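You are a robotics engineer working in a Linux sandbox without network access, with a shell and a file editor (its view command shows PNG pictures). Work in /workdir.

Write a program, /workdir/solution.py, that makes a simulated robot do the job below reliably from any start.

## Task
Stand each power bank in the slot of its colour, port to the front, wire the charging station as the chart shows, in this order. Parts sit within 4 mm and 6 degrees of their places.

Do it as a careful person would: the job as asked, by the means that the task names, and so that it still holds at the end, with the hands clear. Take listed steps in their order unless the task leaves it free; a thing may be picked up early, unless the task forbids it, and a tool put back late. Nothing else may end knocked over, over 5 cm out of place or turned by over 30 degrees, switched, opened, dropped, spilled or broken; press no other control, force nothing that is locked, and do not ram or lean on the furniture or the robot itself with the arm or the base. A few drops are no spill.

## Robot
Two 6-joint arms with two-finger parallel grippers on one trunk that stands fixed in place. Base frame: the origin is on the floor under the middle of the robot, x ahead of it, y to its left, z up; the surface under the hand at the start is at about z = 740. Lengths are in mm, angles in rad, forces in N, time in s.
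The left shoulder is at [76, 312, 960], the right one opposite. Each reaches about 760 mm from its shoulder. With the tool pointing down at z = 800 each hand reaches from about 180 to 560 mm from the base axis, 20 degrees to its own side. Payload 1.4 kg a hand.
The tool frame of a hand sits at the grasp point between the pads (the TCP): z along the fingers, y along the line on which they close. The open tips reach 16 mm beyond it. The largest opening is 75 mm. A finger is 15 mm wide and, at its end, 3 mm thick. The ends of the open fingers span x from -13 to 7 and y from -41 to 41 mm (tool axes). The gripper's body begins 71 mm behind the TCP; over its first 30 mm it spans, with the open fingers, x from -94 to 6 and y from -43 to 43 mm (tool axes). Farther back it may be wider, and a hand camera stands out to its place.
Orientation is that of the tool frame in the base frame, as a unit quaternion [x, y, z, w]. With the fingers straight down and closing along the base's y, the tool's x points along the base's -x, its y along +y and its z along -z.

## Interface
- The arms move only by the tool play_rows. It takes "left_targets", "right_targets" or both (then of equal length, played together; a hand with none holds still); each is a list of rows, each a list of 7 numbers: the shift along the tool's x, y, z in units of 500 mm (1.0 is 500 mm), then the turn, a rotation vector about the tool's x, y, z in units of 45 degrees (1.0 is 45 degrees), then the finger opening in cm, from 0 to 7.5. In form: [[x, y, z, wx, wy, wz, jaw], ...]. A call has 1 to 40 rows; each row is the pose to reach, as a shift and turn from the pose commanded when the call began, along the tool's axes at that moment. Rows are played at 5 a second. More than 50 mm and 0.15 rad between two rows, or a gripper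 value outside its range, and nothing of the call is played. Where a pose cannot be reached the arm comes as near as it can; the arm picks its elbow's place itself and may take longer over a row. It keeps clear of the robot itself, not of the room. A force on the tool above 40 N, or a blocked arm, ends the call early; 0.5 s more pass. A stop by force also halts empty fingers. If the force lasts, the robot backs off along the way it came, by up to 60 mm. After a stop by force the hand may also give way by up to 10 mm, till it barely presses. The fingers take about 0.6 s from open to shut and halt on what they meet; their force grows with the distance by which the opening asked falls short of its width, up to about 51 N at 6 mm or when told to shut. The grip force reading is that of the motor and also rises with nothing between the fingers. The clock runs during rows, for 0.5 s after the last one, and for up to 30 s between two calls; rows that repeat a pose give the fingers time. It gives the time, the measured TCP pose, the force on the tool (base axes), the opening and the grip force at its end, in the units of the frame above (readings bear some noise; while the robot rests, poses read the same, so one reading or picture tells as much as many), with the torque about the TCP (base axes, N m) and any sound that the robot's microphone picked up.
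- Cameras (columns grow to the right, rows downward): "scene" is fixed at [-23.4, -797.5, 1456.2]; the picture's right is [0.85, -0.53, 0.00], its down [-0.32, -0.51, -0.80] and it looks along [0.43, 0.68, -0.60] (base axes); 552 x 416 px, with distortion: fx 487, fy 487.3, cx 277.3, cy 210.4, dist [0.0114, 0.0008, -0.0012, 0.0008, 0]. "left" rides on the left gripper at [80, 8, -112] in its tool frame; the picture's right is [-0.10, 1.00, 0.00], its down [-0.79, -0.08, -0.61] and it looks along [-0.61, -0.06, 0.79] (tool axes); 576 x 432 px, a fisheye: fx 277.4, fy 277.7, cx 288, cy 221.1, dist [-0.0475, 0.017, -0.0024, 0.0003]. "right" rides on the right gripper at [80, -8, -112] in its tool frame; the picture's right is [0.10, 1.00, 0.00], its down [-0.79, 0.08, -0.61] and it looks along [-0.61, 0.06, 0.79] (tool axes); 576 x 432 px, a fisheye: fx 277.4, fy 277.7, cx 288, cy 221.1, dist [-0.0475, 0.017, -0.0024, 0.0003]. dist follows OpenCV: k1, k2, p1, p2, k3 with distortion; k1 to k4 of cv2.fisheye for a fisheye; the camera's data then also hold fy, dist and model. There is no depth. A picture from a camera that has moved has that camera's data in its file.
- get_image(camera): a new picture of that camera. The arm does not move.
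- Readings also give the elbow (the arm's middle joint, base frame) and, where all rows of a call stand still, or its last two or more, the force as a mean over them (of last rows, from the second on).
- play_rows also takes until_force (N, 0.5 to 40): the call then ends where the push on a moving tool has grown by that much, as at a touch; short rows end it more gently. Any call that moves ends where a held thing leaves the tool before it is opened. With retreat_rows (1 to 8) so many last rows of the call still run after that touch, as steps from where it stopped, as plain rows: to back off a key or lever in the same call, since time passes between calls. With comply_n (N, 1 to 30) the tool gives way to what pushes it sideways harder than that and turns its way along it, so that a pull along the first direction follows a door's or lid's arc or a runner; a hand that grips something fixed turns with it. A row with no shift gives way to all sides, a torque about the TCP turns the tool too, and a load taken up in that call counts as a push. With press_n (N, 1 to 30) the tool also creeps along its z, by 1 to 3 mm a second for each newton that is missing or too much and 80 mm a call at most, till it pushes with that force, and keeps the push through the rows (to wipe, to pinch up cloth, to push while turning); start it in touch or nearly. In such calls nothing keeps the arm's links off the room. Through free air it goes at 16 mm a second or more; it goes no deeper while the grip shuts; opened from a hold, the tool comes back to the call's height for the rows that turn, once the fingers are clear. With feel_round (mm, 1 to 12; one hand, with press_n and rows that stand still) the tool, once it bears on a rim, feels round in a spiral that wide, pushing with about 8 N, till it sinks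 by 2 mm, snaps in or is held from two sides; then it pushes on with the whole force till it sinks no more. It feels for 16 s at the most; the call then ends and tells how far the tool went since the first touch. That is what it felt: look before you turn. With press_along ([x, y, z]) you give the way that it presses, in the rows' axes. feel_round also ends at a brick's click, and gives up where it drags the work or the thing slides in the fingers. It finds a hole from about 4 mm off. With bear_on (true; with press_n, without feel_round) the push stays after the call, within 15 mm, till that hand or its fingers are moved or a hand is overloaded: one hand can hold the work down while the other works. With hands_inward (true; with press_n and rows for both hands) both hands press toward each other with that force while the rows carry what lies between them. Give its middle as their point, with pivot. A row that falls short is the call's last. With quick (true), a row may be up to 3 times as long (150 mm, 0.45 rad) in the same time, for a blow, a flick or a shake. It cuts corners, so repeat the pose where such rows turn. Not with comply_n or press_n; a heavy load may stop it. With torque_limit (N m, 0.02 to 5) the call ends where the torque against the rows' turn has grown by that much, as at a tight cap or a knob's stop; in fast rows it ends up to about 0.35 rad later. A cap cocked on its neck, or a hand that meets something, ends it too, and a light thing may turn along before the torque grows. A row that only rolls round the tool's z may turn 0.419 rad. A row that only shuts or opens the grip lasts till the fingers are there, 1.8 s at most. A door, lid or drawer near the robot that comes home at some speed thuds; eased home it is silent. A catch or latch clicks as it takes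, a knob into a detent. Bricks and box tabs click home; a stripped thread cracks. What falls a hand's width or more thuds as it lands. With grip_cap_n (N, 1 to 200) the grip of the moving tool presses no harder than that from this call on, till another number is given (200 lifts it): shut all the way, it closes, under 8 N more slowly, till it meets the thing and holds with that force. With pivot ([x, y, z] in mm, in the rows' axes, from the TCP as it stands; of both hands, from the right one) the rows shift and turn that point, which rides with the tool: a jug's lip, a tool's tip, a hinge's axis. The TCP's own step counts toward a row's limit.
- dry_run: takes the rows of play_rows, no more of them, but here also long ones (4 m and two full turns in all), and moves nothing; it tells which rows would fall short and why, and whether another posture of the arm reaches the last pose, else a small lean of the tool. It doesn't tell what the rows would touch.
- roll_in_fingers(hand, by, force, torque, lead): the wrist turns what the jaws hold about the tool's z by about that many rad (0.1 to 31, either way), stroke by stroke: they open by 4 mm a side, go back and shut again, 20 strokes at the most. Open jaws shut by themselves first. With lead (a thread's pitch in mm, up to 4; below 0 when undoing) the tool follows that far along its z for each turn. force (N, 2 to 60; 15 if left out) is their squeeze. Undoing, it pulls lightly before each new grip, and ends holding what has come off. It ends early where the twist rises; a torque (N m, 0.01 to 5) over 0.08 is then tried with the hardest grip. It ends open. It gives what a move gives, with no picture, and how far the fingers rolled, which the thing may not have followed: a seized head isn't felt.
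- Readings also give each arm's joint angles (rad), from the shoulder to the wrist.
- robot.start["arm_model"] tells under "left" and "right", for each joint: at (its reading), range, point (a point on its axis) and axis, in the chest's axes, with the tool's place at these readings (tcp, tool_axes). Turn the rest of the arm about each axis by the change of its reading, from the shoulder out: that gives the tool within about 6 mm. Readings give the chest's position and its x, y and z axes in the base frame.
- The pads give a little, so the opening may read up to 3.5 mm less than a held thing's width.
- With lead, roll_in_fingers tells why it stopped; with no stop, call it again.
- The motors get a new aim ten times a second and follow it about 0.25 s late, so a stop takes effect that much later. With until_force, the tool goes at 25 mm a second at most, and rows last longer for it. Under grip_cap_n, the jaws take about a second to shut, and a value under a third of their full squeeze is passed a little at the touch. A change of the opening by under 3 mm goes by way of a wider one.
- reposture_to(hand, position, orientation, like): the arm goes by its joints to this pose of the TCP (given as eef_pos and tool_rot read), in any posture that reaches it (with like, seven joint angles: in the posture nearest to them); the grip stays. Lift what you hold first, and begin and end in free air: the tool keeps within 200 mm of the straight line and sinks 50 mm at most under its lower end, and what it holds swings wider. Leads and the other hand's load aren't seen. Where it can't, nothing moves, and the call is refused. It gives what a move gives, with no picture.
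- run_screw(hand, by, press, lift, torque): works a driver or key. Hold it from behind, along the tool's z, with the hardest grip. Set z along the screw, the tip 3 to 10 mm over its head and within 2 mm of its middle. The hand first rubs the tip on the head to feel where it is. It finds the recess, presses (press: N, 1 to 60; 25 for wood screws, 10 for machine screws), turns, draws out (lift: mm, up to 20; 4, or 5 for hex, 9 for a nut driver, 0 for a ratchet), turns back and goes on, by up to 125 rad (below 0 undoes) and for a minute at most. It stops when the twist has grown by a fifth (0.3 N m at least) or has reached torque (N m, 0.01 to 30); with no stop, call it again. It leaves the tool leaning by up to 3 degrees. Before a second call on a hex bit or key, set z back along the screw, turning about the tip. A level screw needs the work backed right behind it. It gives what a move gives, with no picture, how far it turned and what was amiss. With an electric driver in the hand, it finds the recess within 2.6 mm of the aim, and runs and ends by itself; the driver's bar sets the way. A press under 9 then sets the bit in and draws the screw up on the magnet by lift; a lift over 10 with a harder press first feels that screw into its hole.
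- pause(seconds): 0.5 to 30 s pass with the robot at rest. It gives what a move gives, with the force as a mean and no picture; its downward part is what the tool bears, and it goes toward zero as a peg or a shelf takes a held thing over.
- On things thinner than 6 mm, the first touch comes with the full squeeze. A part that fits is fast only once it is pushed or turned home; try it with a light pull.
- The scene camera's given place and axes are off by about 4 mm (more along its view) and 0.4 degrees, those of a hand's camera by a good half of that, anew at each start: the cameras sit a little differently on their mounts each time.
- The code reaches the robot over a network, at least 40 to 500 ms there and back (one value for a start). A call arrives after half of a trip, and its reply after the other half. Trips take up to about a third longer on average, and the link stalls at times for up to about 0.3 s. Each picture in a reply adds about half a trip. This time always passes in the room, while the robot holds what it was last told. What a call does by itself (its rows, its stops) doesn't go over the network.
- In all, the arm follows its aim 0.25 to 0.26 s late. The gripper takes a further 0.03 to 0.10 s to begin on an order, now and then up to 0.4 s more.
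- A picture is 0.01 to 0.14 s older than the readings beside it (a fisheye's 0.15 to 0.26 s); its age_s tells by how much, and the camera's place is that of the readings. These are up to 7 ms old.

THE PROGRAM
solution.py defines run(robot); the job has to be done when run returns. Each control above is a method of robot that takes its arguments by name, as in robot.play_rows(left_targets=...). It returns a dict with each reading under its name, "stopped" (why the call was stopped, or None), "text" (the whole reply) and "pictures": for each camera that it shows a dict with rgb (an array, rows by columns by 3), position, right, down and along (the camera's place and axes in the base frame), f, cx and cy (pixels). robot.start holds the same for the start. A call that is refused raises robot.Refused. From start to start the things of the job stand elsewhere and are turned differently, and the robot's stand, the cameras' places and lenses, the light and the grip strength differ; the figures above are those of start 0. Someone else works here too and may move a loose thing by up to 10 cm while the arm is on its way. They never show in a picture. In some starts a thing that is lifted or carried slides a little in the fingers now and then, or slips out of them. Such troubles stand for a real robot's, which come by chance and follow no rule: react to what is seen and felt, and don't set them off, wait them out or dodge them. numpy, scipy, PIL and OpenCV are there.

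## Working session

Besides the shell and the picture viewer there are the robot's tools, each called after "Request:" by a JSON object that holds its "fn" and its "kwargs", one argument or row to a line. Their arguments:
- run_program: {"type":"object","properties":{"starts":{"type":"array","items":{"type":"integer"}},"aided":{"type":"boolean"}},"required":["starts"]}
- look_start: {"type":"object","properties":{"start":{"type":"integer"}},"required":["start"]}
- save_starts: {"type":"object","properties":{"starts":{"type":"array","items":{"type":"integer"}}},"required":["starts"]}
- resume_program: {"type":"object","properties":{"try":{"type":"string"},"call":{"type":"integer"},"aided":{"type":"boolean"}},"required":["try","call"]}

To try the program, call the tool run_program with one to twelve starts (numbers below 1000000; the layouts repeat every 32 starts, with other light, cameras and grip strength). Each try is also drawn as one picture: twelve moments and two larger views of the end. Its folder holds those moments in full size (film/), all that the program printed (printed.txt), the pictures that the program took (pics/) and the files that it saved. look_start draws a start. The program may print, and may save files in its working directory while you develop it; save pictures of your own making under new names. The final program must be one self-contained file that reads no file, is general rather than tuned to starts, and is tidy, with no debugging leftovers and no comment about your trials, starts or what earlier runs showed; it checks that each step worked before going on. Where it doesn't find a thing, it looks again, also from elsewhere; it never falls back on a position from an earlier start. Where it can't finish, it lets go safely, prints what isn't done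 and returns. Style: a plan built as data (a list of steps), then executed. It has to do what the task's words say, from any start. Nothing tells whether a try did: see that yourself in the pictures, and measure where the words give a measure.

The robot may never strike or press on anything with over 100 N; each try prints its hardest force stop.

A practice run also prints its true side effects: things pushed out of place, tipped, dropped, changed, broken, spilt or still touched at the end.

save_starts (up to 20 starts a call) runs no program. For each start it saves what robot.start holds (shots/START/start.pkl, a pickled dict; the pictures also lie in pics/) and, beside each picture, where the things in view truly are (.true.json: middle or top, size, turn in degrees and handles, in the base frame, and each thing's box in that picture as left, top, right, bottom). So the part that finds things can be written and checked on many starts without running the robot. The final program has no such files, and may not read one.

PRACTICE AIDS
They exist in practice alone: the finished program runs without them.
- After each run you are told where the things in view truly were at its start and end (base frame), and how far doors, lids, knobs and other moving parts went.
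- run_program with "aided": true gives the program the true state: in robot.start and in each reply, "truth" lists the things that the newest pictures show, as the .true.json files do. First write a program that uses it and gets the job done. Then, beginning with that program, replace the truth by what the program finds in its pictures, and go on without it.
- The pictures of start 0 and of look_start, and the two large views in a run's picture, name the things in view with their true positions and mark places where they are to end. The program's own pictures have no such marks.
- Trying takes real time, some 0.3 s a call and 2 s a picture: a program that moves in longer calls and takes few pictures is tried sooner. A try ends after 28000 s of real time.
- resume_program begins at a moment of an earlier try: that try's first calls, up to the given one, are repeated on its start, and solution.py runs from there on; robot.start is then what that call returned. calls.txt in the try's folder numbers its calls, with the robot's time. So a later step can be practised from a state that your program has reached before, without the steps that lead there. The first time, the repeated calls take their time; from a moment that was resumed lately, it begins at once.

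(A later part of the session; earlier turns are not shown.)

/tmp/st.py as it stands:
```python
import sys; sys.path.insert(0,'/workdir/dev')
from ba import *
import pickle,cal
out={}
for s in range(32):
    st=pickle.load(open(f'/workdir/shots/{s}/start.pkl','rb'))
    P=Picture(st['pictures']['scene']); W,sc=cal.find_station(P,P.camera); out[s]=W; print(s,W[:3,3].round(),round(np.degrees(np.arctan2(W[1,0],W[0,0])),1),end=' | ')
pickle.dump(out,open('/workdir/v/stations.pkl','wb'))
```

```bash
cd /workdir && python3 dev/st.py 23; for s in 55 37 51 4 7 19; do echo "--- $s"; grep -E "stroke miss|===|TROUBLE|STOPPED" runs/023_start$s/log.txt | awk '/=== connect/{exit} {print}' | cut -c1-140; done
```

```text
023 19  red    large hub 1       .        |  [-93 264 4] h60  281 turn -61           .                11.9
023 19  green  large hub 2       RL..TRTRRRRL. |  [-151 307 3] h68  262 turn -69          RRRR.            14.4 7.9 7.9 7.9
023 19  blue   large hub 3       L...     |  [-157 227 3] h87  262 turn -88          .                11.9
023 19  yellow small dock        ...      |  [ -31 -263 2] h-17  276 turn 17         .                14.8
023 19  black  round hub IN      LTRL..   |  [-154 -354. 2] h-96  261 turn 96        .                10.1
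023 37  red    large hub 1       .        |  [-59 244 4] h44  272 turn -45           .                11.8
023 37  green  small green bank  .        |  [-155 95 4] h-75  316 turn 76           .                14.7
023 37  blue   large hub 3       L.       |  [-164 222 4] h89  266 turn -89          .                11.8
023 37  yellow small dock        T..      |  [ -34 -262 4] h-18  274 turn 18         .                14.7
023 37  black  round hub IN      RRL..    |  [-165 -350 5] h-102  260 turn 102       .                9.9
023 4   red    large hub 1       .        |  [-91 259 3] h61  296 turn -61           .                11.8
023 4   green  small green bank  RRL.     |  [-192 -40 3] h-102  254 turn 102        .                14.8
023 4   blue   large hub 3       KL.      |  [-159 228 3] h86  265 turn -87          .                11.6
023 4   yellow large hub DOCK    L.       |  [-124 -320. 3] h-86  282 turn 87        ..               11.6
023 4   black  round hub IN      L.       |  [-160 -293 4] h-88  266 turn 89         .                9.6
023 51  red    large hub 1       ....     |  [-94 263 4] h63  283 turn -63           .                11.8
023 51  green  large hub 2       RLTRRRRRRRRRRTRNL.... |  [-187 245 2] h46  251 turn -47          RRRTRRRRRRRRRTRR 14.3 14.3 13.9 14.3
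023 55  red    large hub 1       .        |  [-110 257 4] h65  302 turn -65          .                11.7
023 55  green  small green bank  .        |  [-151 31 5] h-70  275 turn 70           .                14.8
023 55  blue   large hub 3       LTRL..   |  [-146 231 5] h81  280 turn -81          .                11.7
023 55  yellow large hub DOCK    L.       |  [-157 -315 6. ] h-100  266 turn 101     .                11.7
023 55  black  round hub IN      KL..     |  [-157 -351 7] h-100  267 turn 101       .                9.9
023 7   red    large hub 1       .        |  [-45 187 3] h24  277 turn -25           .                11.7
023 7   green  small green bank  ..       |  [-117 17 3] h-67  281 turn 67           .                14.7
023 7   blue   large hub 3       KL.      |  [-141 233 3] h77  277 turn -77          ...              11.7
023 7   yellow large hub DOCK    L....    |  [-135 -319 3] h-93  275 turn 93         .                11.7
023 7   black  round hub IN      L.       |  [-109 -322. 4] h-110  286 turn 110      .                9.9
--- 55
  15    33 === stand blue bank
  22    52   stroke miss [-1.3 -0.5 -0.2] F [-5.9, 1.5, 1.1]
  29    63   stroke miss [ 0.5 -1.6 -8.9] F [-0.4, -1.3, 0.3]
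  38    78 === stand red bank
  45    94   stroke miss [-1.7 -1.1 -1.4] F [0.1, -0.3, 1.5]
  52   105   stroke miss [ -0.8  -0.7 -10.5] F [1.4, -0.5, 0.0]
  59   117 === stand green bank
  66   134   stroke miss [-1.   0.5  0.9] F [0.2, -0.1, 2.0]
  79   164   stroke miss [-0.3  0.1 -1.1] F [-0.1, 0.0, 1.6]
  86   177   stroke miss [ -1.1  -1.7 -10.9] F [0.3, -0.3, 0.6]
--- 37
  15    33 === stand blue bank
  22    52   stroke miss [-0.6 -0.6  0.1] F [0.4, -1.7, 2.4]
  25    56 STOPPED stopped in row 7 (left hand): the held thing left the tool; the commanded pose is now the measured one
  27    58 TROUBLE in move : stopped in row 7 (left hand): the held thing left the tool; the commanded pose is now the measured one
  29    61 === stand blue bank
  36    74   stroke miss [-0.7 -0.5 -0.4] F [1.0, -1.2, 2.8]
  43    86   stroke miss [-0.4 -0.3 -9.6] F [0.3, 0.2, 0.6]
  52   103 === stand red bank
  59   120   stroke miss [-2.3 -0.6 -2.2] F [-0.3, -0.1, 1.8]
  66   132   stroke miss [ -0.9  -1.1 -10.6] F [1.3, 0.5, 0.3]
  73   145 === stand green bank
  80   162   stroke miss [-0.9 -1.3 -2.2] F [0.9, 0.3, 2.1]
  94   199   stroke miss [-2.7  0.1 -1.4] F [0.4, -0.6, 2.2]
 101   212   stroke miss [ -1.5  -0.9 -11.1] F [0.2, -0.5, 0.8]
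--- 51
  15    33 === stand blue bank
  22    54   stroke miss [0.8 0.5 0.1] F [0.5, -0.6, 1.5]
  29    67   stroke miss [ -0.1  -1.  -10.7] F [0.4, -0.3, -0.1]
  36    79 === stand red bank
  43    96   stroke miss [-0.6 -0.3  0.2] F [-0.5, 0.3, 1.6]
  50   109   stroke miss [  0.4  -1.8 -10.2] F [0.9, -1.1, 1.3]
  59   125 === stand green bank
  66   142   stroke miss [-0.7  0.4  0.2] F [1.7, -0.4, 1.9]
  73   158   stroke miss [ 0.1 -1.1 -9.3] F [-0.2, 0.1, -0.3]
--- 4
  15    34 === stand blue bank
  22    53   stroke miss [-0.3 -0.1 -0.6] F [-0.1, -0.6, 1.9]
  29    65   stroke miss [ -1.   -1.2 -11.6] F [0.5, 0.1, -0.1]
  36    78 === stand red bank
  43    94   stroke miss [-0.2  0.1 -1. ] F [-0.8, 0.0, 1.6]
  50   107   stroke miss [ -0.8  -0.9 -10.9] F [0.2, 0.1, 0.4]
  57   119 === stand green bank
  62   130   stroke miss [-0.4  1.2 -0.3] F [-6.1, -1.6, 1.7]
  69   145   stroke miss [ -1.4  -0.9 -10. ] F [0.2, 0.1, 0.4]
--- 7
  15    36 === stand blue bank
  22    59   stroke miss [ 0.1 -0.8  0.1] F [-4.4, 1.1, 0.7]
  29    73   stroke miss [ -2.2  -2.4 -10.7] F [-0.3, -1.0, 0.3]
  36    85 === stand red bank
  43   104   stroke miss [-3.3 -0.1 -3.7] F [-1.3, -0.1, 2.5]
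  50   118   stroke miss [ -2.8  -1.8 -11.2] F [0.4, -0.5, 1.1]
  59   137 === stand green bank
  66   156   stroke miss [-1.7 -1.1 -1.5] F [0.1, 0.2, 1.8]
  73   173   stroke miss [ -2.2  -1.2 -13.6] F [0.1, 0.3, 2.2]
--- 19
  15    37 === stand blue bank
  22    62   stroke miss [1.  1.1 1. ] F [-0.4, -0.6, 1.7]
  29    76   stroke miss [ -0.6  -0.9 -11.4] F [-0.6, 0.3, 0.7]
  36    90 === stand red bank
  43   110   stroke miss [-1.2  0.1 -1. ] F [0.6, -1.7, 1.7]
  50   125   stroke miss [ -0.7  -1.1 -11.2] F [-0.3, 0.1, 1.1]
  57   139 === stand green bank
  64   159   stroke miss [-1.  -0.  -1.7] F [-1.2, -1.5, 1.4]
  71   178   stroke miss [ 0.2 -2.  -9.9] F [-0.1, 0.5, 0.8]
```

```bash
cd /workdir && cat src/90_skills.py src/99_plan.py
```

```text
# ---------------------------------------------------------------- standing banks and pushing plugs home

NOSE_DOWN = 5 * DEG             # a bank that is tilted so clears the lip of its slot
PLUG_PLAY = {"large": (1.0, 0.85), "small": (1.0, 0.8), "round": (0.65, 0.65)}      # in the port: across, up
AIMS = grid(np.arange(-4, 4.1, 0.25), np.arange(-5, 5.1, 0.25))                     # round the mouth: across, up
TOUCH_SAG = np.array([0.0, 1.0])        # a plug that presses on a face reads so much too low
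LARGEST_GAP = 1.7


class Worker(Handler):
    """Stands banks in their slots, pushes plugs into ports, and checks both."""

    inspected = False

    # ---- banks

    def stand(self, bank):
        """Stands a bank in its slot: between the walls, back to the end, then down."""
        arm = self.fetch([bank])

        def tool_at(*place):
            return self.slot(bank) @ pose(place, ry(-NOSE_DOWN)) @ inv(arm.hold)

        def height():
            return apply(inv(self.slot(bank)), apply(arm.tool, arm.hold[:3, 3]))[2]

        for across in (0, 0, -1.5, 1.5, -3, 3):
            self.go(arm, tool_at(-55, 0, 52))
            self.see_held(arm, self.look(arm))
            arm.slide(tool_at(-7, across, 48), 10)
            self.look(arm)
            arm.stroke(tool_at(-7, across, 26), -UP, 22, 11)
            if height() < 19.5:
                break
        else:
            raise Trouble(f"the {bank} doesn't go into its slot")
        for back in (2, 6, 10):
            arm.slide(tool_at(back, 0, 14), 3, free=False, rest=1)
            arm.slide(tool_at(back - 1, 0, -4), 3, free=False)
            if height() < 4:
                break
        self.release(arm, lifted(arm.tool, 45))
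        if not self.check_bank(arm, bank):
            raise Trouble(f"the {bank} doesn't stand right")

    def check_bank(self, arm, bank):
        """Checks by its port that a bank is down in its slot, the right way round."""
        for yaw in (0, 20, -20):
            port = apply(self.slot(bank), BANK_PORT)
            self.go(arm, viewpoint(port, heading(self.station) + yaw * DEG, 35 * DEG, 215), jaw=WIDE_OPEN)
            if self.see_port(self.look(arm), bank):
                bank.placed = True
                return True
        bank.placed = bank.port_seen = False
        return False

    def see_port(self, view, bank):
        """Tells if a bank's port is where it belongs, and measures how far to the side it is."""
        plainness, across, up = spot_port(view, bank.ink, self.slot(bank)) or (0, 0, 0)
        seen = plainness > 1.5 * PLAIN_PORT and abs(across) < 3.5 and -4 < up < 1
        if seen:
            bank.pose = self.slot(bank) @ pose((0, across, 0))
        return seen

    # ---- plugs

    def connect(self, plugs):
        """Pushes one of these plugs home in its port."""
        arm = self.fetch(plugs)
        self.push_in(arm)
        self.leave_plug(arm)

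    def leave_plug(self, arm):
        plug = arm.held
        plug.placed = True
        try:
            self.release(arm, shifted(lifted(arm.tool, 32), -16 * self.station[:3, 0]))
        finally:
            plug.pose = self.home(plug)

    def tip_place(self, arm):
        """Where the tip of the held plug is, from the mouth of its port: in, across and up."""
        plug = arm.held
        tip = apply(arm.tool @ arm.hold, [plug.size[0] / 2 + PLUGS[plug.kind][1][0], 0, 0])
        return apply(inv(self.mouth(plug.port)), tip)

    def push_in(self, arm):
        """Feels for the port with light touches, and pushes the held plug home."""
        plug = arm.held
        tip = PLUGS[plug.kind][1][0]

        def tool_at(depth, across=0.0, up=0.0, dip=0):
            tool, mouth = self.tool_at_home(arm, plug, arm.hold, 1.5), self.mouth(plug.port)
            if tool is None:
                raise Trouble(f"the {plug} has slid in the fingers")
            return mouth @ pose((depth, across, up), ry(dip * DEG)) @ pose((-tip, 0, 0)) @ inv(mouth) @ tool

        room, balls = self.room(), self.balls(arm)
        starts = [(depth, 0, 10, dip) for dip in (22, 12, 0) for depth in (-90, -75, -60)]
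        start = next((one for one in starts if arm.joints_for(tool_at(*one), DEG) is not None
                      and room.clearance(tool_at(*one), balls) > 8), (-45, 0, 10, 0))
        chance = (1 + ((AIMS / [0.8, 1.2]) ** 2).sum(1) / 4) ** -3.0
        nearness = np.exp(-0.5 * ((AIMS[:, None] - AIMS) ** 2).sum(2) / 0.9 ** 2)
        self.carry(arm, tool_at(*start))
        for _ in range(3):
            measured = self.see_held(arm, self.look(arm))
            arm.slide(tool_at(-22), 9, rest=3)
            self.look(arm)
            drift = np.zeros(2)
            self.link.heard("snap")
            for touches in range(6 if measured else 3):
                aim, axes = AIMS[(nearness @ chance).argmax()], self.mouth(plug.port)[:3, :3]
                arm.stroke(tool_at(0, *(aim - drift)), axes[:, 0], 18, 5)
                depth = self.tip_place(arm)[0]
                if depth < -7:
                    break
                if not touches:         # the face tells how far off the plug is along the camera's line of sight
                    arm.hold = inv(arm.tool) @ shifted(arm.tool @ arm.hold, axes @ [-1, 0, 0.35] * (depth + 0.4))
                touch = self.tip_place(arm)[1:] + TOUCH_SAG
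                if (np.abs(touch - aim) < 4).all() and self.drive_home(arm) or self.link.heard("snap"):
                    return
                drift += np.clip(np.abs(touch - aim) / 6, 0.3, 0.7) * (touch - aim)
                chance *= 1 - 0.85 * np.exp(-(((AIMS - touch) / PLUG_PLAY[plug.kind]) ** 2).sum(1) ** 2)
            arm.slide(tool_at(-20), 5, rest=0, free=False)
            arm.slide(tool_at(*start), rest=3)
            if not measured:
                break
        raise Trouble(f"the {plug} doesn't find its port")

    def drive_home(self, arm):
        """Shoves a plug that has met something, and harder if it has entered. Tells if it snapped home."""
        mouth, before = self.mouth(arm.held.port), self.tip_place(arm)
        for force in (20, 26, 32):
            if self.link.heard("snap"):
                return True
            tip = self.tip_place(arm)
            if force > 20 and (tip[0] < 1.5 or np.linalg.norm((tip - before)[1:]) > 5):
                return False
            arm.shove(force * mouth[:3, 0], mouth[:3, 3])
        return self.link.heard("snap")

    def see_gap(self, view, plug):
        """How far a plug stands out of its port; None if that doesn't show, and infinity if it is gone."""
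        seat, shape = self.home(plug), plug_ends(plug.kind, plug.ink, False)
        pixels = view.pixels(apply(seat, grid([-12, -10, -8], [-2, 0, 2], [0])))
        if not view.picture.shows(pixels).all():
            return None
        if view.picture.nearest(view.masks[plug.ink], pixels).mean() < 0.3:
            return np.inf
        fit = max((view.fit(shape, seat @ pose((-gap, 0, 0)), spread((3, 1, 0.4), (3, 1, 2)), (4, 3, 2, 2))
                   for gap in (0, 4, 8)), key=lambda one: min(one.share, 0.8))
        return -offset(seat, fit.pose)[0] if fit.share > 0.65 else None

    def press_home(self, plug):
        """Takes hold of a plug that has crept out of its port, and pushes it back in."""
        grip = plug_grips(*plug.size)[0]
        for arm in self.nearest_arms(plug.pose[:3, 3]):
            if all(arm.joints_for(T, DEG) is not None for T in (plug.pose @ grip.tool, hover(plug.pose @ grip.tool))):
                self.go(arm, hover(plug.pose @ grip.tool), jaw=grip.opening)
                self.look(arm)
                tool = plug.pose @ grip.tool
                arm.stroke(tool, unit(tool[:3, 3] - hover(tool)[:3, 3]), 30, 0)
                arm.grip(0, 1)
                arm.held, arm.hold = plug, inv(arm.tool) @ plug.pose
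                self.link.heard("snap")
                self.drive_home(arm)
                self.leave_plug(arm)
                return

    def check_plugs(self):
        """Looks at each plug that was pushed home, and sees to those that aren't. Tells if all were."""
        plugs = [thing for thing in self.standing() if not thing.is_bank]
        view, sound = None, True
        for plug in sorted(plugs, key=lambda one: -self.port_y(one.port)):
            y, gap = self.port_y(plug.port), None
            if view is not None and abs(self.local(view.camera[:3, 3])[1] - y) < 70:
                gap = self.see_gap(view, plug)
            for aside, yaw in ((-35, 0), (0, 30), (0, -30)):
                if gap is None or gap > LARGEST_GAP:
                    view = self.look_at(apply(self.station, (-26, y + aside, PORT_HEIGHT)), 200, yaw, plugs, True)
                    gap = gap if view is None else self.see_gap(view, plug)
            if gap == np.inf:
                plug.placed = False
                self.lose(plug, apply(self.home(plug), (-60, 0, 0)))
            elif gap is None or gap > LARGEST_GAP:
                plug.pose = self.home(plug) @ pose((-(gap or 0), 0, 0))
                self.press_home(plug)
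            sound &= gap is not None and gap <= LARGEST_GAP
        return sound

    # ---- after trouble

    def recover(self):
        """Leaves the hands empty and clear of the table."""
        for arm in self.arms.values():
            thing = arm.held
            if thing is not None:
                with contextlib.suppress(Trouble):
                    arm.grip(0, 2)
            if thing is not None and arm.opening > thing.size.min() - 4:
                try:
                    away = 45 * UP if thing.is_bank else -30 * self.station[:3, 0]
                    if self.room().clearance(arm.tool, self.balls(arm)) < 10:
                        arm.slide(shifted(arm.tool, away), 6, free=False)
                    thing.pose = arm.tool @ arm.hold
                    self.set_down(arm)
                except Trouble as trouble:
                    print(f"The {thing} is let go where it is: {trouble}.")
            if arm.held is not None:
                thing.placed = False
                self.lose(thing, arm.tool[:3, 3])
                if not thing.is_bank:
                    self.tangled.add(thing.ink)
                arm.held = None
                with contextlib.suppress(Trouble):
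                    arm.grip(arm.opening + 15, 1)


# ---------------------------------------------------------------- the job

@dataclass
class Survey:
    """Find the station, the chart and the loose things."""

    def is_done(self, worker):
        return worker.surveyed

    def do(self, worker):
        worker.survey()


@dataclass
class Stand:
    """Stand the bank of this colour in its slot."""
    ink: str

    def is_done(self, worker):
        return worker.banks[self.ink].placed

    def do(self, worker):
        worker.stand(worker.banks[self.ink])


@dataclass
class Wire:
    """Push both plugs of the lead of this colour home. Its ends are (kind of plug, port)."""
    ink: str
    ends: list

    def is_done(self, worker):
        return all(plug.placed for plug in worker.leads[self.ink])

    def do(self, worker):
        lead = worker.leads[self.ink]
        free = [(kind, port) for kind, port in self.ends if not any(p.placed and p.port == port for p in lead)]
        loose = [plug for plug in lead if not plug.placed]
        for plug in loose:
            plug.port = next(port for kind, port in free if kind == plug.kind)
        worker.connect(sorted(loose, key=lambda plug: plug.port != free[0][1]))


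@dataclass
class Inspect:
    """See that all plugs are still fully home; push back or wire again those that aren't."""
    wiring: list

    def is_done(self, worker):
        return worker.inspected

    def do(self, worker):
        worker.inspected = worker.check_plugs()
        if not all([carry_out(worker, step) for step in self.wiring]) or not worker.inspected:
            raise Trouble("not all plugs were home")


# A lead's first end is that for the farther port, so that the other trails to the side of its own.
WIRING = [Wire("red", [("large", "hub 1"), ("small", "red bank")]),
          Wire("green", [("small", "green bank"), ("large", "hub 2")]),
          Wire("blue", [("large", "hub 3"), ("small", "blue bank")]),
          Wire("yellow", [("large", "hub DOCK"), ("small", "dock")]),
          Wire("dark", [("round", "hub IN"), ("round", "supply")])]
PLAN = [Survey(), Stand("blue"), Stand("red"), Stand("green"), *WIRING, Inspect(WIRING)]
TRIES = 8


def carry_out(worker, step):
    """Works at a step till it is done, or has gone wrong too often. Tells if it is done."""
    troubles = 0
    while not step.is_done(worker) and troubles < TRIES:
        try:
            step.do(worker)
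        except Trouble as trouble:
            print(f"Trouble: {trouble}.")
            troubles += 1
            worker.recover()
    return step.is_done(worker)


def run(robot):
    worker = Worker(robot)
    for step in PLAN:
        if not carry_out(worker, step):
            break
    worker.park()
    for thing in worker.things():
        if not thing.placed:
            print(f"Not done: the {thing} is not in its place.")
    if not worker.inspected:
        print("Not done: the plugs weren't all seen to be fully home.")
```

```bash
cd /workdir && sed -n 288,361p src/80_job.py; sed -n 1,148p src/85_hands.py
```

```text
        return next(filter(None, fits), None)

    def spot(self, view, things, farthest=np.inf):
        """Looks for a bank, or for the loose plugs of a lead, in a view. Returns those that it saw.

        With `farthest`, only a sighting that is nearer than that and than the last one counts.
        """
        hidden = self.hidden(view, things)
        if things[0].is_bank:
            fit = self.fit_bank(view, things[0], hidden)
            sightings = [] if fit is None else [("bank", fit)]
        else:
            sightings = spot_plugs(view, sorted({plug.kind for plug in things}), things[0].ink, hidden)
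        seen = []
        for kind, fit in sightings:
            distance, place = apart(fit.pose, view.camera), apply(inv(self.station), fit.pose[:3, 3])
            alike = [thing for thing in things if thing.kind == kind and thing not in seen]
            if not alike or (np.abs(place[:2] - TABLE_TOP.mean(0)) > np.ptp(TABLE_TOP, axis=0) / 2 + 10).any():
                continue
            thing = min(alike, key=lambda one: 25 if one.pose is None else apart(one.pose, fit.pose))
            if distance < farthest and (farthest == np.inf or thing.pose is None or distance < thing.range):
                thing.pose = self.facing(view, thing, levelled(thing, fit.pose, view.camera[:3, 3]))
                thing.range = distance
                seen.append(thing)
        return seen

    def facing(self, view, thing, T):
        """Of the poses in which a bank has the same outline, the one that suits its port and its lettering."""
        if not thing.is_bank:
            return T

        def likeness(A, B):
            return np.trace(A[:3, :3].T @ B[:3, :3])

        alike = [T @ turn @ pose(axes=roll) for turn in (np.eye(4), HALF_TURN) for roll in ON_EDGE]
        same = thing.pose is not None and apart(T, thing.pose) < 25 \
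            and max(likeness(one, thing.pose) for one in alike) > 2.5
        T = max(alike, key=lambda one: likeness(one, thing.pose if same else self.station))
        thing.port_seen &= bool(same)
        if thing.tries and is_upside_down(view, T):
            T = T @ pose(axes=ON_EDGE[1])
        for one in (T, T @ HALF_TURN):
            port = spot_port(view, thing.ink, one)
            if port is not None and not 0.5 * PLAIN_PORT < port[0] < 1.5 * PLAIN_PORT:
                thing.port_seen = True
                return one if port[0] > PLAIN_PORT else one @ HALF_TURN
        return T

    def spot_at(self, place, things, distance, turn):
        view = self.look_at(place, distance, turn, things)
        return [] if view is None else self.spot(view, things)

    def find(self, wanted, turn=0):
        """Looks closely at a bank or at loose plugs of a lead; searches the table if they aren't there.

        Returns those of the wanted things that it saw.
        """
        first = wanted[0]
        known = [self.place_of(thing) for thing in wanted if self.place_of(thing) is not None]
        if not first.is_bank and self.partner(first).placed:
            known.append(self.partner(first).pose[:3, 3] * [1, 1, 0] + TABLE * UP - 90 * self.station[:3, 0])
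        spots = sorted(apply(self.station, np.c_[SEARCH_SPOTS, np.zeros(len(SEARCH_SPOTS))]),
                       key=lambda spot: np.linalg.norm(spot - (known + [self.station[:3, 3]])[0]))
        looks = [(place, 230 if first.pose is not None else 280, turn) for place in known[:1]]
        looks += [(place, 300, turn + 40) for place in known]
        for place, distance, yaw in looks + [(spot, 300, yaw) for yaw in (turn, -50) for spot in spots]:
            seen = self.spot_at(place, wanted, distance, yaw)
            if seen and all(one.range > 330 or has_fallen(one) or len(one.silhouettes) == 1 for one in seen):
                seen = self.spot_at(min(seen, key=wanted.index).pose[:3, 3], wanted, 230, yaw - 45) or seen
            if seen:
                return seen
        raise Trouble(f"the {first} wasn't found")


# ---------------------------------------------------------------- taking up, carrying and setting down

HOVER = 45.0
HOOKS = [65, 45, 90, 28, 110]   # how far behind a plug its cable may be hooked
BANK_HOOKS = [-4, 2, 8]         # how far above its middle a bank may be hooked
OPEN_LINE = -110.0              # at this x, before the station, a hand has the most room
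NEAREST = 320.0                 # nothing is set down nearer to the robot
SLACK_SPAN = 140.0              # between ports as near as this a lead has the slack for a loop
HANGING = 345.0                 # a lead hangs clear of the table from a plug that is held so high
LAYING = [(0, 295), (70, 275), (140, 230), (195, 165), (230, 95), (245, 50)]        # distance gone, height
RESTING_PLACES = grid(np.arange(-170, 200, 22), np.arange(-520, 521, 22), np.arange(-180, 180, 15) * DEG)


def hover(tool):
    return shifted(tool, HOVER * unit(UP - tool[:3, 2]))


def behind(thing, axes, hook, step):
    """The pose of the shut fingers from which this step takes them into a bank, or into a plug's cable."""
    frame, size = upright(thing)
    if thing.is_bank:
        point = frame[:3, 3] - (np.abs(unit(step) @ frame[:3, :3]) @ size / 2 + 16) * unit(step) + hook * UP
    else:
        back, across, _ = rz(heading(frame)).T
        point = apply(frame, (0, 0, -size[2] / 2)) - hook * back - 16 / abs(unit(step) @ across) * unit(step)
    return fingers_on(point, axes, 0)


def tries_here(thing):
    return sum(np.linalg.norm(place - thing.pose[:3, 3]) < 20 for place in thing.tries)


def tool_yaw(tool):
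    return np.arctan2(-tool[0, 1], tool[1, 1])


class Handler(Workplace):
    """Gets a bank or a plug into a hand, held so that it can go home."""

    def __init__(self, robot):
        super().__init__(robot)
        self.tangled = set()            # the inks of leads that have fallen

    # ---- which grips lead home

    def tool_at_home(self, arm, thing, hold, leeway=0.0):
        """The tool's pose with the thing at home (a plug: either way up), if the hand can be there."""
        home = self.home(thing)
        for T in (home, home @ pose(axes=rx(np.pi)))[:1 if thing.is_bank else 2]:
            tool = T @ inv(hold)
            start = lifted(tool, 48) if thing.is_bank else shifted(tool, -45 * T[:3, 0])
            end = shifted(tool, (9 - 6 * leeway) * T[:3, 0])
            lean = np.arctan2(tool[:3, 2] @ home[:3, 0], -tool[2, 2]) / DEG
            along = apply(inv(home) @ tool, FINGERTIP)[0]
            fits = -20 < lean < 45 if thing.is_bank else \
                abs(lean - 33) < 9 + 3 * leeway and -13 < along < 4 + leeway + min(lean - 33, 4) / 2
            if fits and abs(tool[2, 1]) < 0.1 \
                    and all(arm.joints_for(one, (2 - leeway) * DEG) is not None for one in (start, end)):
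                return tool
        return None

    def trend(self, plug, x, y):
        """The heading that its cable gives a plug which is drawn to this place before the station."""
        if not self.partner(plug).placed:
            behind = self.local(apply(plug.pose, (-110, 0, 0)))
            return np.arctan2(y - behind[1], x - behind[0])
        anchor = self.port_y(self.partner(plug).port)
        chord = np.arctan2(y - anchor, x + 20) % (2 * np.pi)
        return chord + np.sign(anchor - self.port_y(plug.port)) * 50 * DEG      # the lead bows toward the port

    def turn_home(self, thing, T):
        """How far a thing at T must turn to go home. A plug must not put a loop into a lead that has no slack."""
        local = inv(self.station) @ T
        if thing.is_bank or not self.partner(thing).placed:
            return -heading(local)
        span = self.port_y(thing.port) - self.port_y(self.partner(thing).port)
        if abs(span) < SLACK_SPAN:
            return -heading(local)
        trend = self.trend(thing, *local[:2, 3])
        return 2 * np.pi * (span < 0) - trend - wrap(heading(local) - trend)

    def choose_grip(self, thing, T=None, most=np.inf):
        """The best (cost, arm, grip) for a thing, if it lay at T."""
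        T = thing.pose if T is None else T
        frame, size = upright(thing, T)
        room, best = self.room(thing), (most, None, None)
        if not thing.is_bank and self.partner(thing).pose is not None:
            room.add(self.partner(thing).pose, self.partner(thing).shape.boxes[:1] + [[3], [-3]])
        unwound, fallen = abs(self.turn_home(thing, T)) <= np.pi, has_fallen(thing, T)
        for rank, arm in enumerate(self.nearest_arms((frame[:3, 3] + self.home(thing)[:3, 3]) / 2)):
            for grip in bank_grips(fallen, *size) if thing.is_bank else plug_grips(*size):
                cost, tool = grip.cost + 0.5 * rank, frame @ grip.tool
                if cost >= best[0]:
                    break
                q = arm.joints_for(tool, 2 * DEG)
                if q is None:
                    continue
                cost += max(0, 50 - q[2] / DEG) / 15            # a stretched arm aims badly
                hold = squared(inv(tool) @ T)
                if fallen:
                    cost += REGRIP * (merit(best_stance(thing, hold)) <= merit(T))
                else:
                    cost += REGRIP * (not unwound or self.tool_at_home(arm, thing, hold) is None)
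                if cost >= best[0] or arm.joints_for(hover(tool)) is None:
                    continue
                balls = hand_balls(grip.opening)
                gap = min(room.clearance(tool, balls), room.clearance(hover(tool), balls))
                cost += max(0, 8 - gap) / 2
                if gap > 2 and over_table(tool, balls[balls[:, 3] > 0]) > 8 and cost < best[0]:
                    best = cost, arm, grip
        return best

    # ---- taking up

    def fetch(self, things):
        """Gets one of these things, by choice the first, into a hand, so that it can go home. Returns the arm."""
        for _ in range(9):
            thing = self.single_out(things)
            if thing.is_bank and not thing.port_seen and not has_fallen(thing):
                self.look_for_port(thing)
            thing.tries.append(thing.pose[:3, 3])
            if self.choose_grip(thing)[1] is None or tries_here(thing) % 3 == 0:
                self.rake(thing)
                continue
            arm = self.take(thing)
            if arm is not None:
                if abs(excess(thing, arm.hold, arm.opening)) < (2.5 if thing.is_bank else 0.8) \
                        and abs(self.turn_home(thing, thing.pose)) <= np.pi \
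                        and self.tool_at_home(arm, thing, arm.hold, 0.5) is not None:
                    return arm
                self.set_down(arm)
        raise Trouble(f"no good grip on the {things[0]}")

    def single_out(self, things):
        """Looks for these things, each time from another side, and returns the one that is best to take."""
        def drawback(one):
            return self.choose_grip(one)[0] + 8 * (one.port != things[0].port) + 3 * tries_here(one), one.pose[0, 3]

        turn = (0, 30, -30)[sum(len(thing.tries) for thing in things) % 3]
        seen = self.find(things, turn)
        for thing in things:
            if thing not in seen and drawback(min(seen, key=drawback))[0] > 2.5:
                place = self.place_of(seen[0] if self.place_of(thing) is None else thing)
                seen += self.spot_at(place, things, 270, turn + 30)
        return min(seen, key=drawback)

    def take(self, thing):
        """Picks up a thing that has just been seen. Returns the arm, or None if that failed."""
```

```bash
cd /workdir && awk '/=== connect green/{f=1} f{print}' runs/023_start51/log.txt | cut -c1-200 | head -150
```

```text
 122   266 === connect green small plug green bank
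 125   273 look [-141. -371.] right st True
 125   273 found green small plug [-151.8 -377.4    4.3] h127.9 p-0.0 r0.0 227 turn -128 | true small [361.0, -416.0, 744.0] h128 tilt90 z[740.0, 749.0]
 125   273 found green large plug [-119.6 -349.7    4.3] h132.1 p-0.0 r0.0 243 turn -132 | true small [361.0, -416.0, 744.0] h128 tilt90 z[740.0, 749.0]
 127   278 see_again True [-151.5 -378.6   10.5] h127.1 p-0.0 r0.0 fit 0.95/44 st False | true small [361.0, -416.0, 744.0] h128 tilt90 z[740.0, 749.0]
 127   278 close_on right green small plug [ 318.1 -426.   749.5] yaw-55 lean-33 roll-0 open 27 cost 1.5
 128   281   stroke miss [-3.1  2.4 -0.2] F [-1.8, 3.2, 10.1]
 129   283   shut 11.8
 130   285 holding 11.8 hold [1.3 0.  0.9] h-180.0 p-33.1 r0.0
 130   285 rest green small plug [-82.  -14.    4.5] h120.0 p-0.0 r0.0 [401.8 -63.3 743.3] yaw-62 lean-33 roll-0
 130   285 lose green large plug [-110. -257.]
 132   294 release green small plug [-82.7 -14.9   7.2] h119.8 p0.2 r0.1
 137   304 look [-82. -14.] right st True
 137   304 found green small plug [-76.2 -23.4   4.2] h107.4 p0.0 r0.0 227 turn -107 | true small [434.0, -64.0, 744.0] h-72 tilt90 z[740.0, 749.0]
 139   309 look [-106. -255.] right st True
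 141   313 see_again True [-76.3 -23.5   3.7] h107.9 p0.0 r0.0 fit 0.98/50 st True | true small [434.0, -64.0, 744.0] h-72 tilt90 z[740.0, 749.0]
 141   313 close_on right green small plug [404.8 -77.5 746.5] yaw75 lean-44 roll-6 open 38 cost 5.1
 142   317   stroke miss [ 1.2 -1.2  0.2] F [-3.6, -4.4, 5.7]
 143   318   shut 11.8
 144   320 holding 11.8 hold [-2.2  0.  -0.6] h-0.0 p42.1 r-0.0
 144   320 lay -1
 146   333 lose green large plug [-130.  -44.]
 148   338 see_held True fit 0.92/15 change [  2.3  -0.    7.2   0.  -41.6  -0. ] open 11.8 st True
 148   338 TROUBLE in push_in : the green small plug has slid in the fingers
 148   338 recover
 149   340   shut 11.8
 149   340 rest green small plug [-148.    96.     4.5] h-30.0 p0.0 r0.0 [335.2  48.9 742.1] yaw-33 lean-1 roll-0
 149   340 lose green large plug [-130.  -44.]
 151   345 release green small plug [-148.5   97.1   18.4] h-30.4 p0.9 r0.6
 154   349 === connect green small plug green bank
 156   352 look [-149.   97.] right st True
 156   352 found green large plug [-139.1  -93.1    3.5] h-102.3 p-0.0 r-0.0 312 turn 102 | true large [370.0, -133.0, 744.0] h77 tilt90 z[740.0, 749.0]
 156   352 found green small plug [-152.8  127.8    3.5] h21.9 p0.0 r0.0 240 turn -22 | true small [354.0, 86.0, 747.0] h-160 tilt90 z[740.0, 754.0]
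 159   363 see_again True [-150.6  130.2    3.7] h19.8 p0.0 r0.0 fit 0.79/38 st True | true small [354.0, 86.0, 747.0] h-160 tilt90 z[740.0, 754.0]
 159   363 close_on left green small plug [337.1  80.6 743.5] yaw32 lean-33 roll0 open 31 cost 1.5
 160   367   stroke miss [-2.9  0.   2.3] F [-2.9, -0.8, 9.8]
 161   368   shut 13.9
 162   370 holding 13.9 hold [ 2.1  0.  -2.5] h-0.0 p33.0 r0.0
 162   370 rest green small plug [-148.   228.     4.5] h15.0 p0.0 r0.0 [342.4 177.8 746.5] yaw12 lean-33 roll0
 162   370 lose green large plug [-142.  -17.]
 164   376 release green small plug [-149.3  229.     3.4] h15.0 p0.1 r0.0
 169   384 look [-149.  229.] left st True
 169   384 found green small plug [-154.6  226.8    3.5] h27.4 p0.0 r0.0 227 turn -27 | true small [353.0, 186.0, 747.0] h-154 tilt89 z[740.0, 755.0]
 169   384 found green large plug [-148.9  -57.     3.5] h94.8 p-0.0 r0.0 378 turn -95 | true large [361.0, -97.0, 744.0] h94 tilt90 z[740.0, 749.0]
 171   388 see_again True [-156.2  227.     7. ] h26.8 p0.0 r0.0 fit 0.83/41 st True | true small [353.0, 186.0, 747.0] h-154 tilt89 z[740.0, 755.0]
 171   388 close_on left green small plug [336.3 177.3 746.3] yaw24 lean-28 roll0 open 27 cost 0.2
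 172   391   stroke miss [-1.3  1.6 -1.6] F [-2.0, -1.0, 6.6]
 173   392   shut 13.9
 174   394 holding 13.9 hold [2.4 0.  2.5] h0.0 p27.9 r0.0
 174   394 rest green small plug [-104.   272.     5.1] h0.0 p0.0 r0.0 [390.6 220.2 742.8] yaw-3 lean-28 roll0
 174   394 lose green large plug [-146.   31.]
 176   400 release green small plug [-105.   270.7    6.7] h-0.4 p0.2 r-0.3
 181   408 look [-105.  271.] left st True
 181   408 found green small plug [-102.7  271.5    3.4] h4.7 p0.0 r0.0 234 turn -5 | true small [404.0, 230.0, 747.0] h-175 tilt90 z[740.0, 754.0]
 183   412 see_again True [-105.2  271.     7.5] h6.1 p0.0 r0.0 fit 0.85/39 st True | true small [404.0, 230.0, 747.0] h-175 tilt90 z[740.0, 754.0]
 183   412 close_on left green small plug [389.2 219.4 747.3] yaw3 lean-33 roll0 open 27 cost 0.0
 184   415   stroke miss [ 3.5 -1.1 -0.6] F [-3.2, 0.2, 2.7]
 185   417   shut 14.3
 186   418 holding 14.3 hold [-2.1  0.   3.4] h-0.0 p33.6 r-0.0
 186   418 rest green small plug [-148.   294.     4.5] h-0.0 p0.0 r0.0 [352.1 244.3 743.9] yaw-3 lean-34 roll0
 186   418 lose green large plug [-145.   49.]
 188   423 release green small plug [-147.5  294.2    6.9] h-0.2 p-0.3 r0.0
 193   431 look [-148.  294.] left st True
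 193   431 found green small plug [-145.1  291.7    3.4] h10.7 p-0.0 r-0.0 235 turn -11 | true small [363.0, 252.0, 747.0] h-171 tilt89 z[740.0, 755.0]
 193   431 found green large plug [-160.1   13.4    3.4] h95.7 p0.0 r-0.0 401 turn -96 | true large [349.0, -24.0, 744.0] h94 tilt90 z[740.0, 749.0]
 195   435 see_again True [-147.1  292.5    8.4] h10.3 p0.0 r0.0 fit 0.84/40 st True | true small [363.0, 252.0, 747.0] h-171 tilt89 z[740.0, 755.0]
 195   435 close_on left green small plug [348.4 242.8 747.8] yaw7 lean-28 roll0 open 27 cost 0.2
 196   439   stroke miss [-0.8  0.9 -2.9] F [-0.5, -0.8, 5.1]
 197   440   shut 14.3
 198   442 holding 14.3 hold [3.1 0.  3.4] h0.0 p27.9 r-0.0
 198   442 rest green small plug [-60.  294.    6.1] h0.0 p0.0 r0.0 [435.3 240.3 742.8] yaw-3 lean-28 roll0
 198   442 lose green large plug [-153.   67.]
 200   447 release green small plug [-59.9 295.1   7.8] h0.1 p-0.1 r0.2
 205   455 look [-60. 295.] left st True
 205   455 found green small plug [-55.9 293.4   3.3] h2.8 p0.0 r0.0 234 turn -3 | true small [450.0, 253.0, 747.0] h-178 tilt90 z[740.0, 755.0]
 207   459 see_again True [-58.5 293.3   7.2] h2.9 p0.0 r0.0 fit 0.82/40 st True | true small [450.0, 253.0, 747.0] h-178 tilt90 z[740.0, 755.0]
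 207   459 close_on left green small plug [436.8 239.4 747.1] yaw0 lean-33 roll0 open 27 cost 0.0
 208   462   stroke miss [ 0.7 -1.  -1.1] F [-3.3, -0.1, 2.1]
 209   464   shut 14.3
 210   465 holding 14.3 hold [0.5 0.  2.3] h0.0 p33.2 r0.0
 210   465 rest green small plug [-104.   338.     4.5] h0.0 p0.0 r0.0 [395.3 286.3 743.5] yaw-3 lean-33 roll0
 210   465 lose green large plug [-146.   97.]
 212   470 release green small plug [-103.4  338.4    7.4] h-0.1 p-0.5 r-0.2
 217   478 look [-103.  338.] left st True
 217   478 found green small plug [-100.8  337.1    3.3] h7.3 p0.0 r0.0 234 turn -7 | true small [406.0, 296.0, 747.0] h-173 tilt90 z[740.0, 755.0]
 219   483 see_again True [-103.1  336.3    7.3] h8.2 p0.0 r0.0 fit 0.80/39 st True | true small [406.0, 296.0, 747.0] h-173 tilt90 z[740.0, 755.0]
 219   483 close_on left green small plug [394.2 284.5 747.3] yaw5 lean-33 roll0 open 27 cost 0.0
 220   486   stroke miss [ 1.8  0.3 -1. ] F [-3.3, -0.7, 2.8]
 221   488   shut 14.3
 222   490 holding 14.3 hold [-1.7  0.   3. ] h-0.0 p33.6 r0.0
 222   490 rest green small plug [-170.   338.     4.5] h45.0 p0.0 r0.0 [330.7 291.6 744.2] yaw42 lean-34 roll0
 222   490 lose green large plug [-145.   96.]
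 224   496 release green small plug [-171.1  338.9    5.9] h45.3 p-0.3 r0.4
 229   506 look [-171.  339.] left st True
 229   506 found green small plug [-167.7  341.2    3.3] h47.6 p-0.0 r0.0 232 turn -48 | true small [340.0, 301.0, 747.0] h-135 tilt90 z[740.0, 754.0]
 229   506 found green large plug [-160.8   51.4    3.3] h-97.0 p0.0 r-0.0 416 turn 97 | true large [349.0, 18.0, 744.0] h84 tilt90 z[740.0, 749.0]
 231   513 see_again True [-169.8  341.     8.2] h47.3 p0.0 r0.0 fit 0.78/36 st True | true small [340.0, 301.0, 747.0] h-135 tilt90 z[740.0, 754.0]
 231   513 close_on left green small plug [328.2 291.9 748.2] yaw45 lean-33 roll0 open 27 cost 0.0
 232   516   stroke miss [-1.4  0.3 -1.8] F [-0.8, -2.3, 7.3]
 233   518   shut 14.3
 234   520 holding 14.3 hold [2.  0.  2.4] h0.0 p33.3 r-0.0
 234   520 rest green small plug [-104.    52.     5.1] h-30.0 p0.0 r0.0 [380.4   1.  743.3] yaw-33 lean-33 roll0
 234   520 lose green large plug [-161.   61.]
 236   528 release green small plug [-103.3   49.2    9.6] h-30.4 p-0.8 r-0.2
 241   536 look [-103.   49.] left st True
 241   536 found green large plug [-205.7   62.6    3.3] h114.6 p0.0 r-0.0 211 turn -115 | true large [304.0, 22.0, 744.0] h-64 tilt90 z[740.0, 749.0]
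 241   536 found green small plug [-96.   48.9   3.3] h-14.1 p0.0 r0.0 236 turn 14 | true small [410.0, 10.0, 748.0] h165 tilt90 z[740.0, 755.0]
 243   540 see_again True [-98.   49.4   8.3] h-14.5 p0.0 r0.0 fit 0.83/39 st True | true small [410.0, 10.0, 748.0] h165 tilt90 z[740.0, 755.0]
 243   540 close_on left green small plug [385.8  -1.9 748.2] yaw-17 lean-33 roll0 open 27 cost 0.0
 244   544   stroke miss [ 0.  -0.3 -1.3] F [-3.7, 1.8, 1.4]
 245   546   shut 14.3
 246   547 holding 14.3 hold [1.9 0.  2.3] h0.0 p33.0 r-0.0
 246   547 rest green small plug [-38.  30.   5.] h0.0 p0.0 r0.0 [445.4 -24.5 743.3] yaw-3 lean-33 roll0
 246   547 lose green large plug [-206.   63.]
 248   553 release green small plug [-38.   29.7   7.2] h0.2 p-0.0 r-0.1
 253   561 look [-38.  30.] left st True
 253   561 found green small plug [-36.3  30.2   3.1] h-16.8 p0.0 r0.0 236 turn 17 | true small [470.0, -10.0, 747.0] h164 tilt90 z[740.0, 755.0]
 255   566 see_again True [-38.   30.2   7.9] h-15.6 p0.0 r0.0 fit 0.85/40 st True | true small [470.0, -10.0, 747.0] h164 tilt90 z[740.0, 755.0]
 255   566 close_on left green small plug [445.1 -24.6 748. ] yaw-18 lean-33 roll0 open 27 cost 0.0
 256   570   stroke miss [ 0.5 -1.3 -0.8] F [-4.5, 2.7, 2.2]
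 257   571   shut 14.3
 258   573 holding 14.3 hold [1.  0.  1.9] h-0.0 p33.2 r-0.0
 258   573 rest green small plug [-38.  -58.    4.5] h-15.0 p0.0 r0.0 [ 441.9 -113.1  743.7] yaw-18 lean-33 roll0
 258   573 lose green large plug [-206.   63.]
 260   579 release green small plug [-37.6 -56.4   8.3] h-14.7 p-0.2 r-0.0
 263   584 TROUBLE in fetch : no good grip on the green small plug
 263   584 recover
 263   584 === connect green small plug green bank
 266   594 look [-38. -56.] right st True
 266   594 found green small plug [-35.2 -55.3   3.1] h-44.7 p0.0 r-0.0 236 turn 45 | true small [471.0, -94.0, 747.0] h136 tilt90 z[740.0, 755.0]
 269   605 see_again True [-37.7 -54.8   8.9] h-44.3 p0.0 r-0.0 fit 0.83/40 st True | true small [471.0, -94.0, 747.0] h136 tilt90 z[740.0, 755.0]
 269   605 close_on left green small plug [ 441.4 -109.   749. ] yaw-47 lean-33 roll-0 open 27 cost 0.0
 270   609   stroke miss [ 0.2 -1.2 -1.5] F [-4.3, 4.7, 2.5]
 271   610   shut 14.3
 272   612 holding 14.3 hold [-0.9  0.   2.7] h-0.0 p33.5 r-0.0
 272   612 rest green small plug [-82.  -80.    4.5] h-45.0 p0.0 r-0.0 [ 398.2 -134.5  744.1] yaw-48 lean-33 roll-0
 272   612 lose green large plug [-206.   63.]
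 274   617 release green small plug [-81.6 -79.7   8.9] h-44.7 p-0.4 r0.2
 280   631 look [-82. -80.] right st True
 280   631 found green large plug [-204.8   55.3    3.1] h87.1 p0.0 r0.0 266 turn -87 | true large [305.0, 15.0, 744.0] h-93 tilt90 z[740.0, 749.0]
 280   631 found green small plug [-77.8 -79.4   5.1] h-54.2 p0.0 r90.0 234 turn 54 | true small [430.0, -118.0, 747.0] h128 tilt90 z[740.0, 755.0]
 282   636 see_again True [-76.5 -81.9   3. ] h125.2 p-0.0 r0.0 fit 0.49/25 st True | true small [430.0, -118.0, 747.0] h128 tilt90 z[740.0, 755.0]
 284   644 see_again True [-203.8   56.7    3. ] h84.2 p-0.0 r-0.0 fit 0.42/23 st True | true large [305.0, 15.0, 744.0] h-93 tilt90 z[740.0, 749.0]
 286   647 see_again True [-202.2   54.2    4.5] h83.4 p-0.0 r-0.0 fit 0.65/36 st True | true large [305.0, 15.0, 744.0] h-93 tilt90 z[740.0, 749.0]
 286   647 close_on right green small plug [282.6   6.3 748. ] yaw111 lean-44 roll6 open 38 cost 5.1
 287   651   stroke miss [-1.1 -0.4 -1.6] F [0.6, -2.6, 6.2]
 288   652   shut 4.7
 290   656 NO GRIP
 292   660 look [-202.   54.] right st True
 292   660 found green large plug [-209.3   68.7    2.9] h95.4 p0.0 r0.0 234 turn -95 | true large [300.0, 29.0, 744.0] h-85 tilt90 z[740.0, 749.0]
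```

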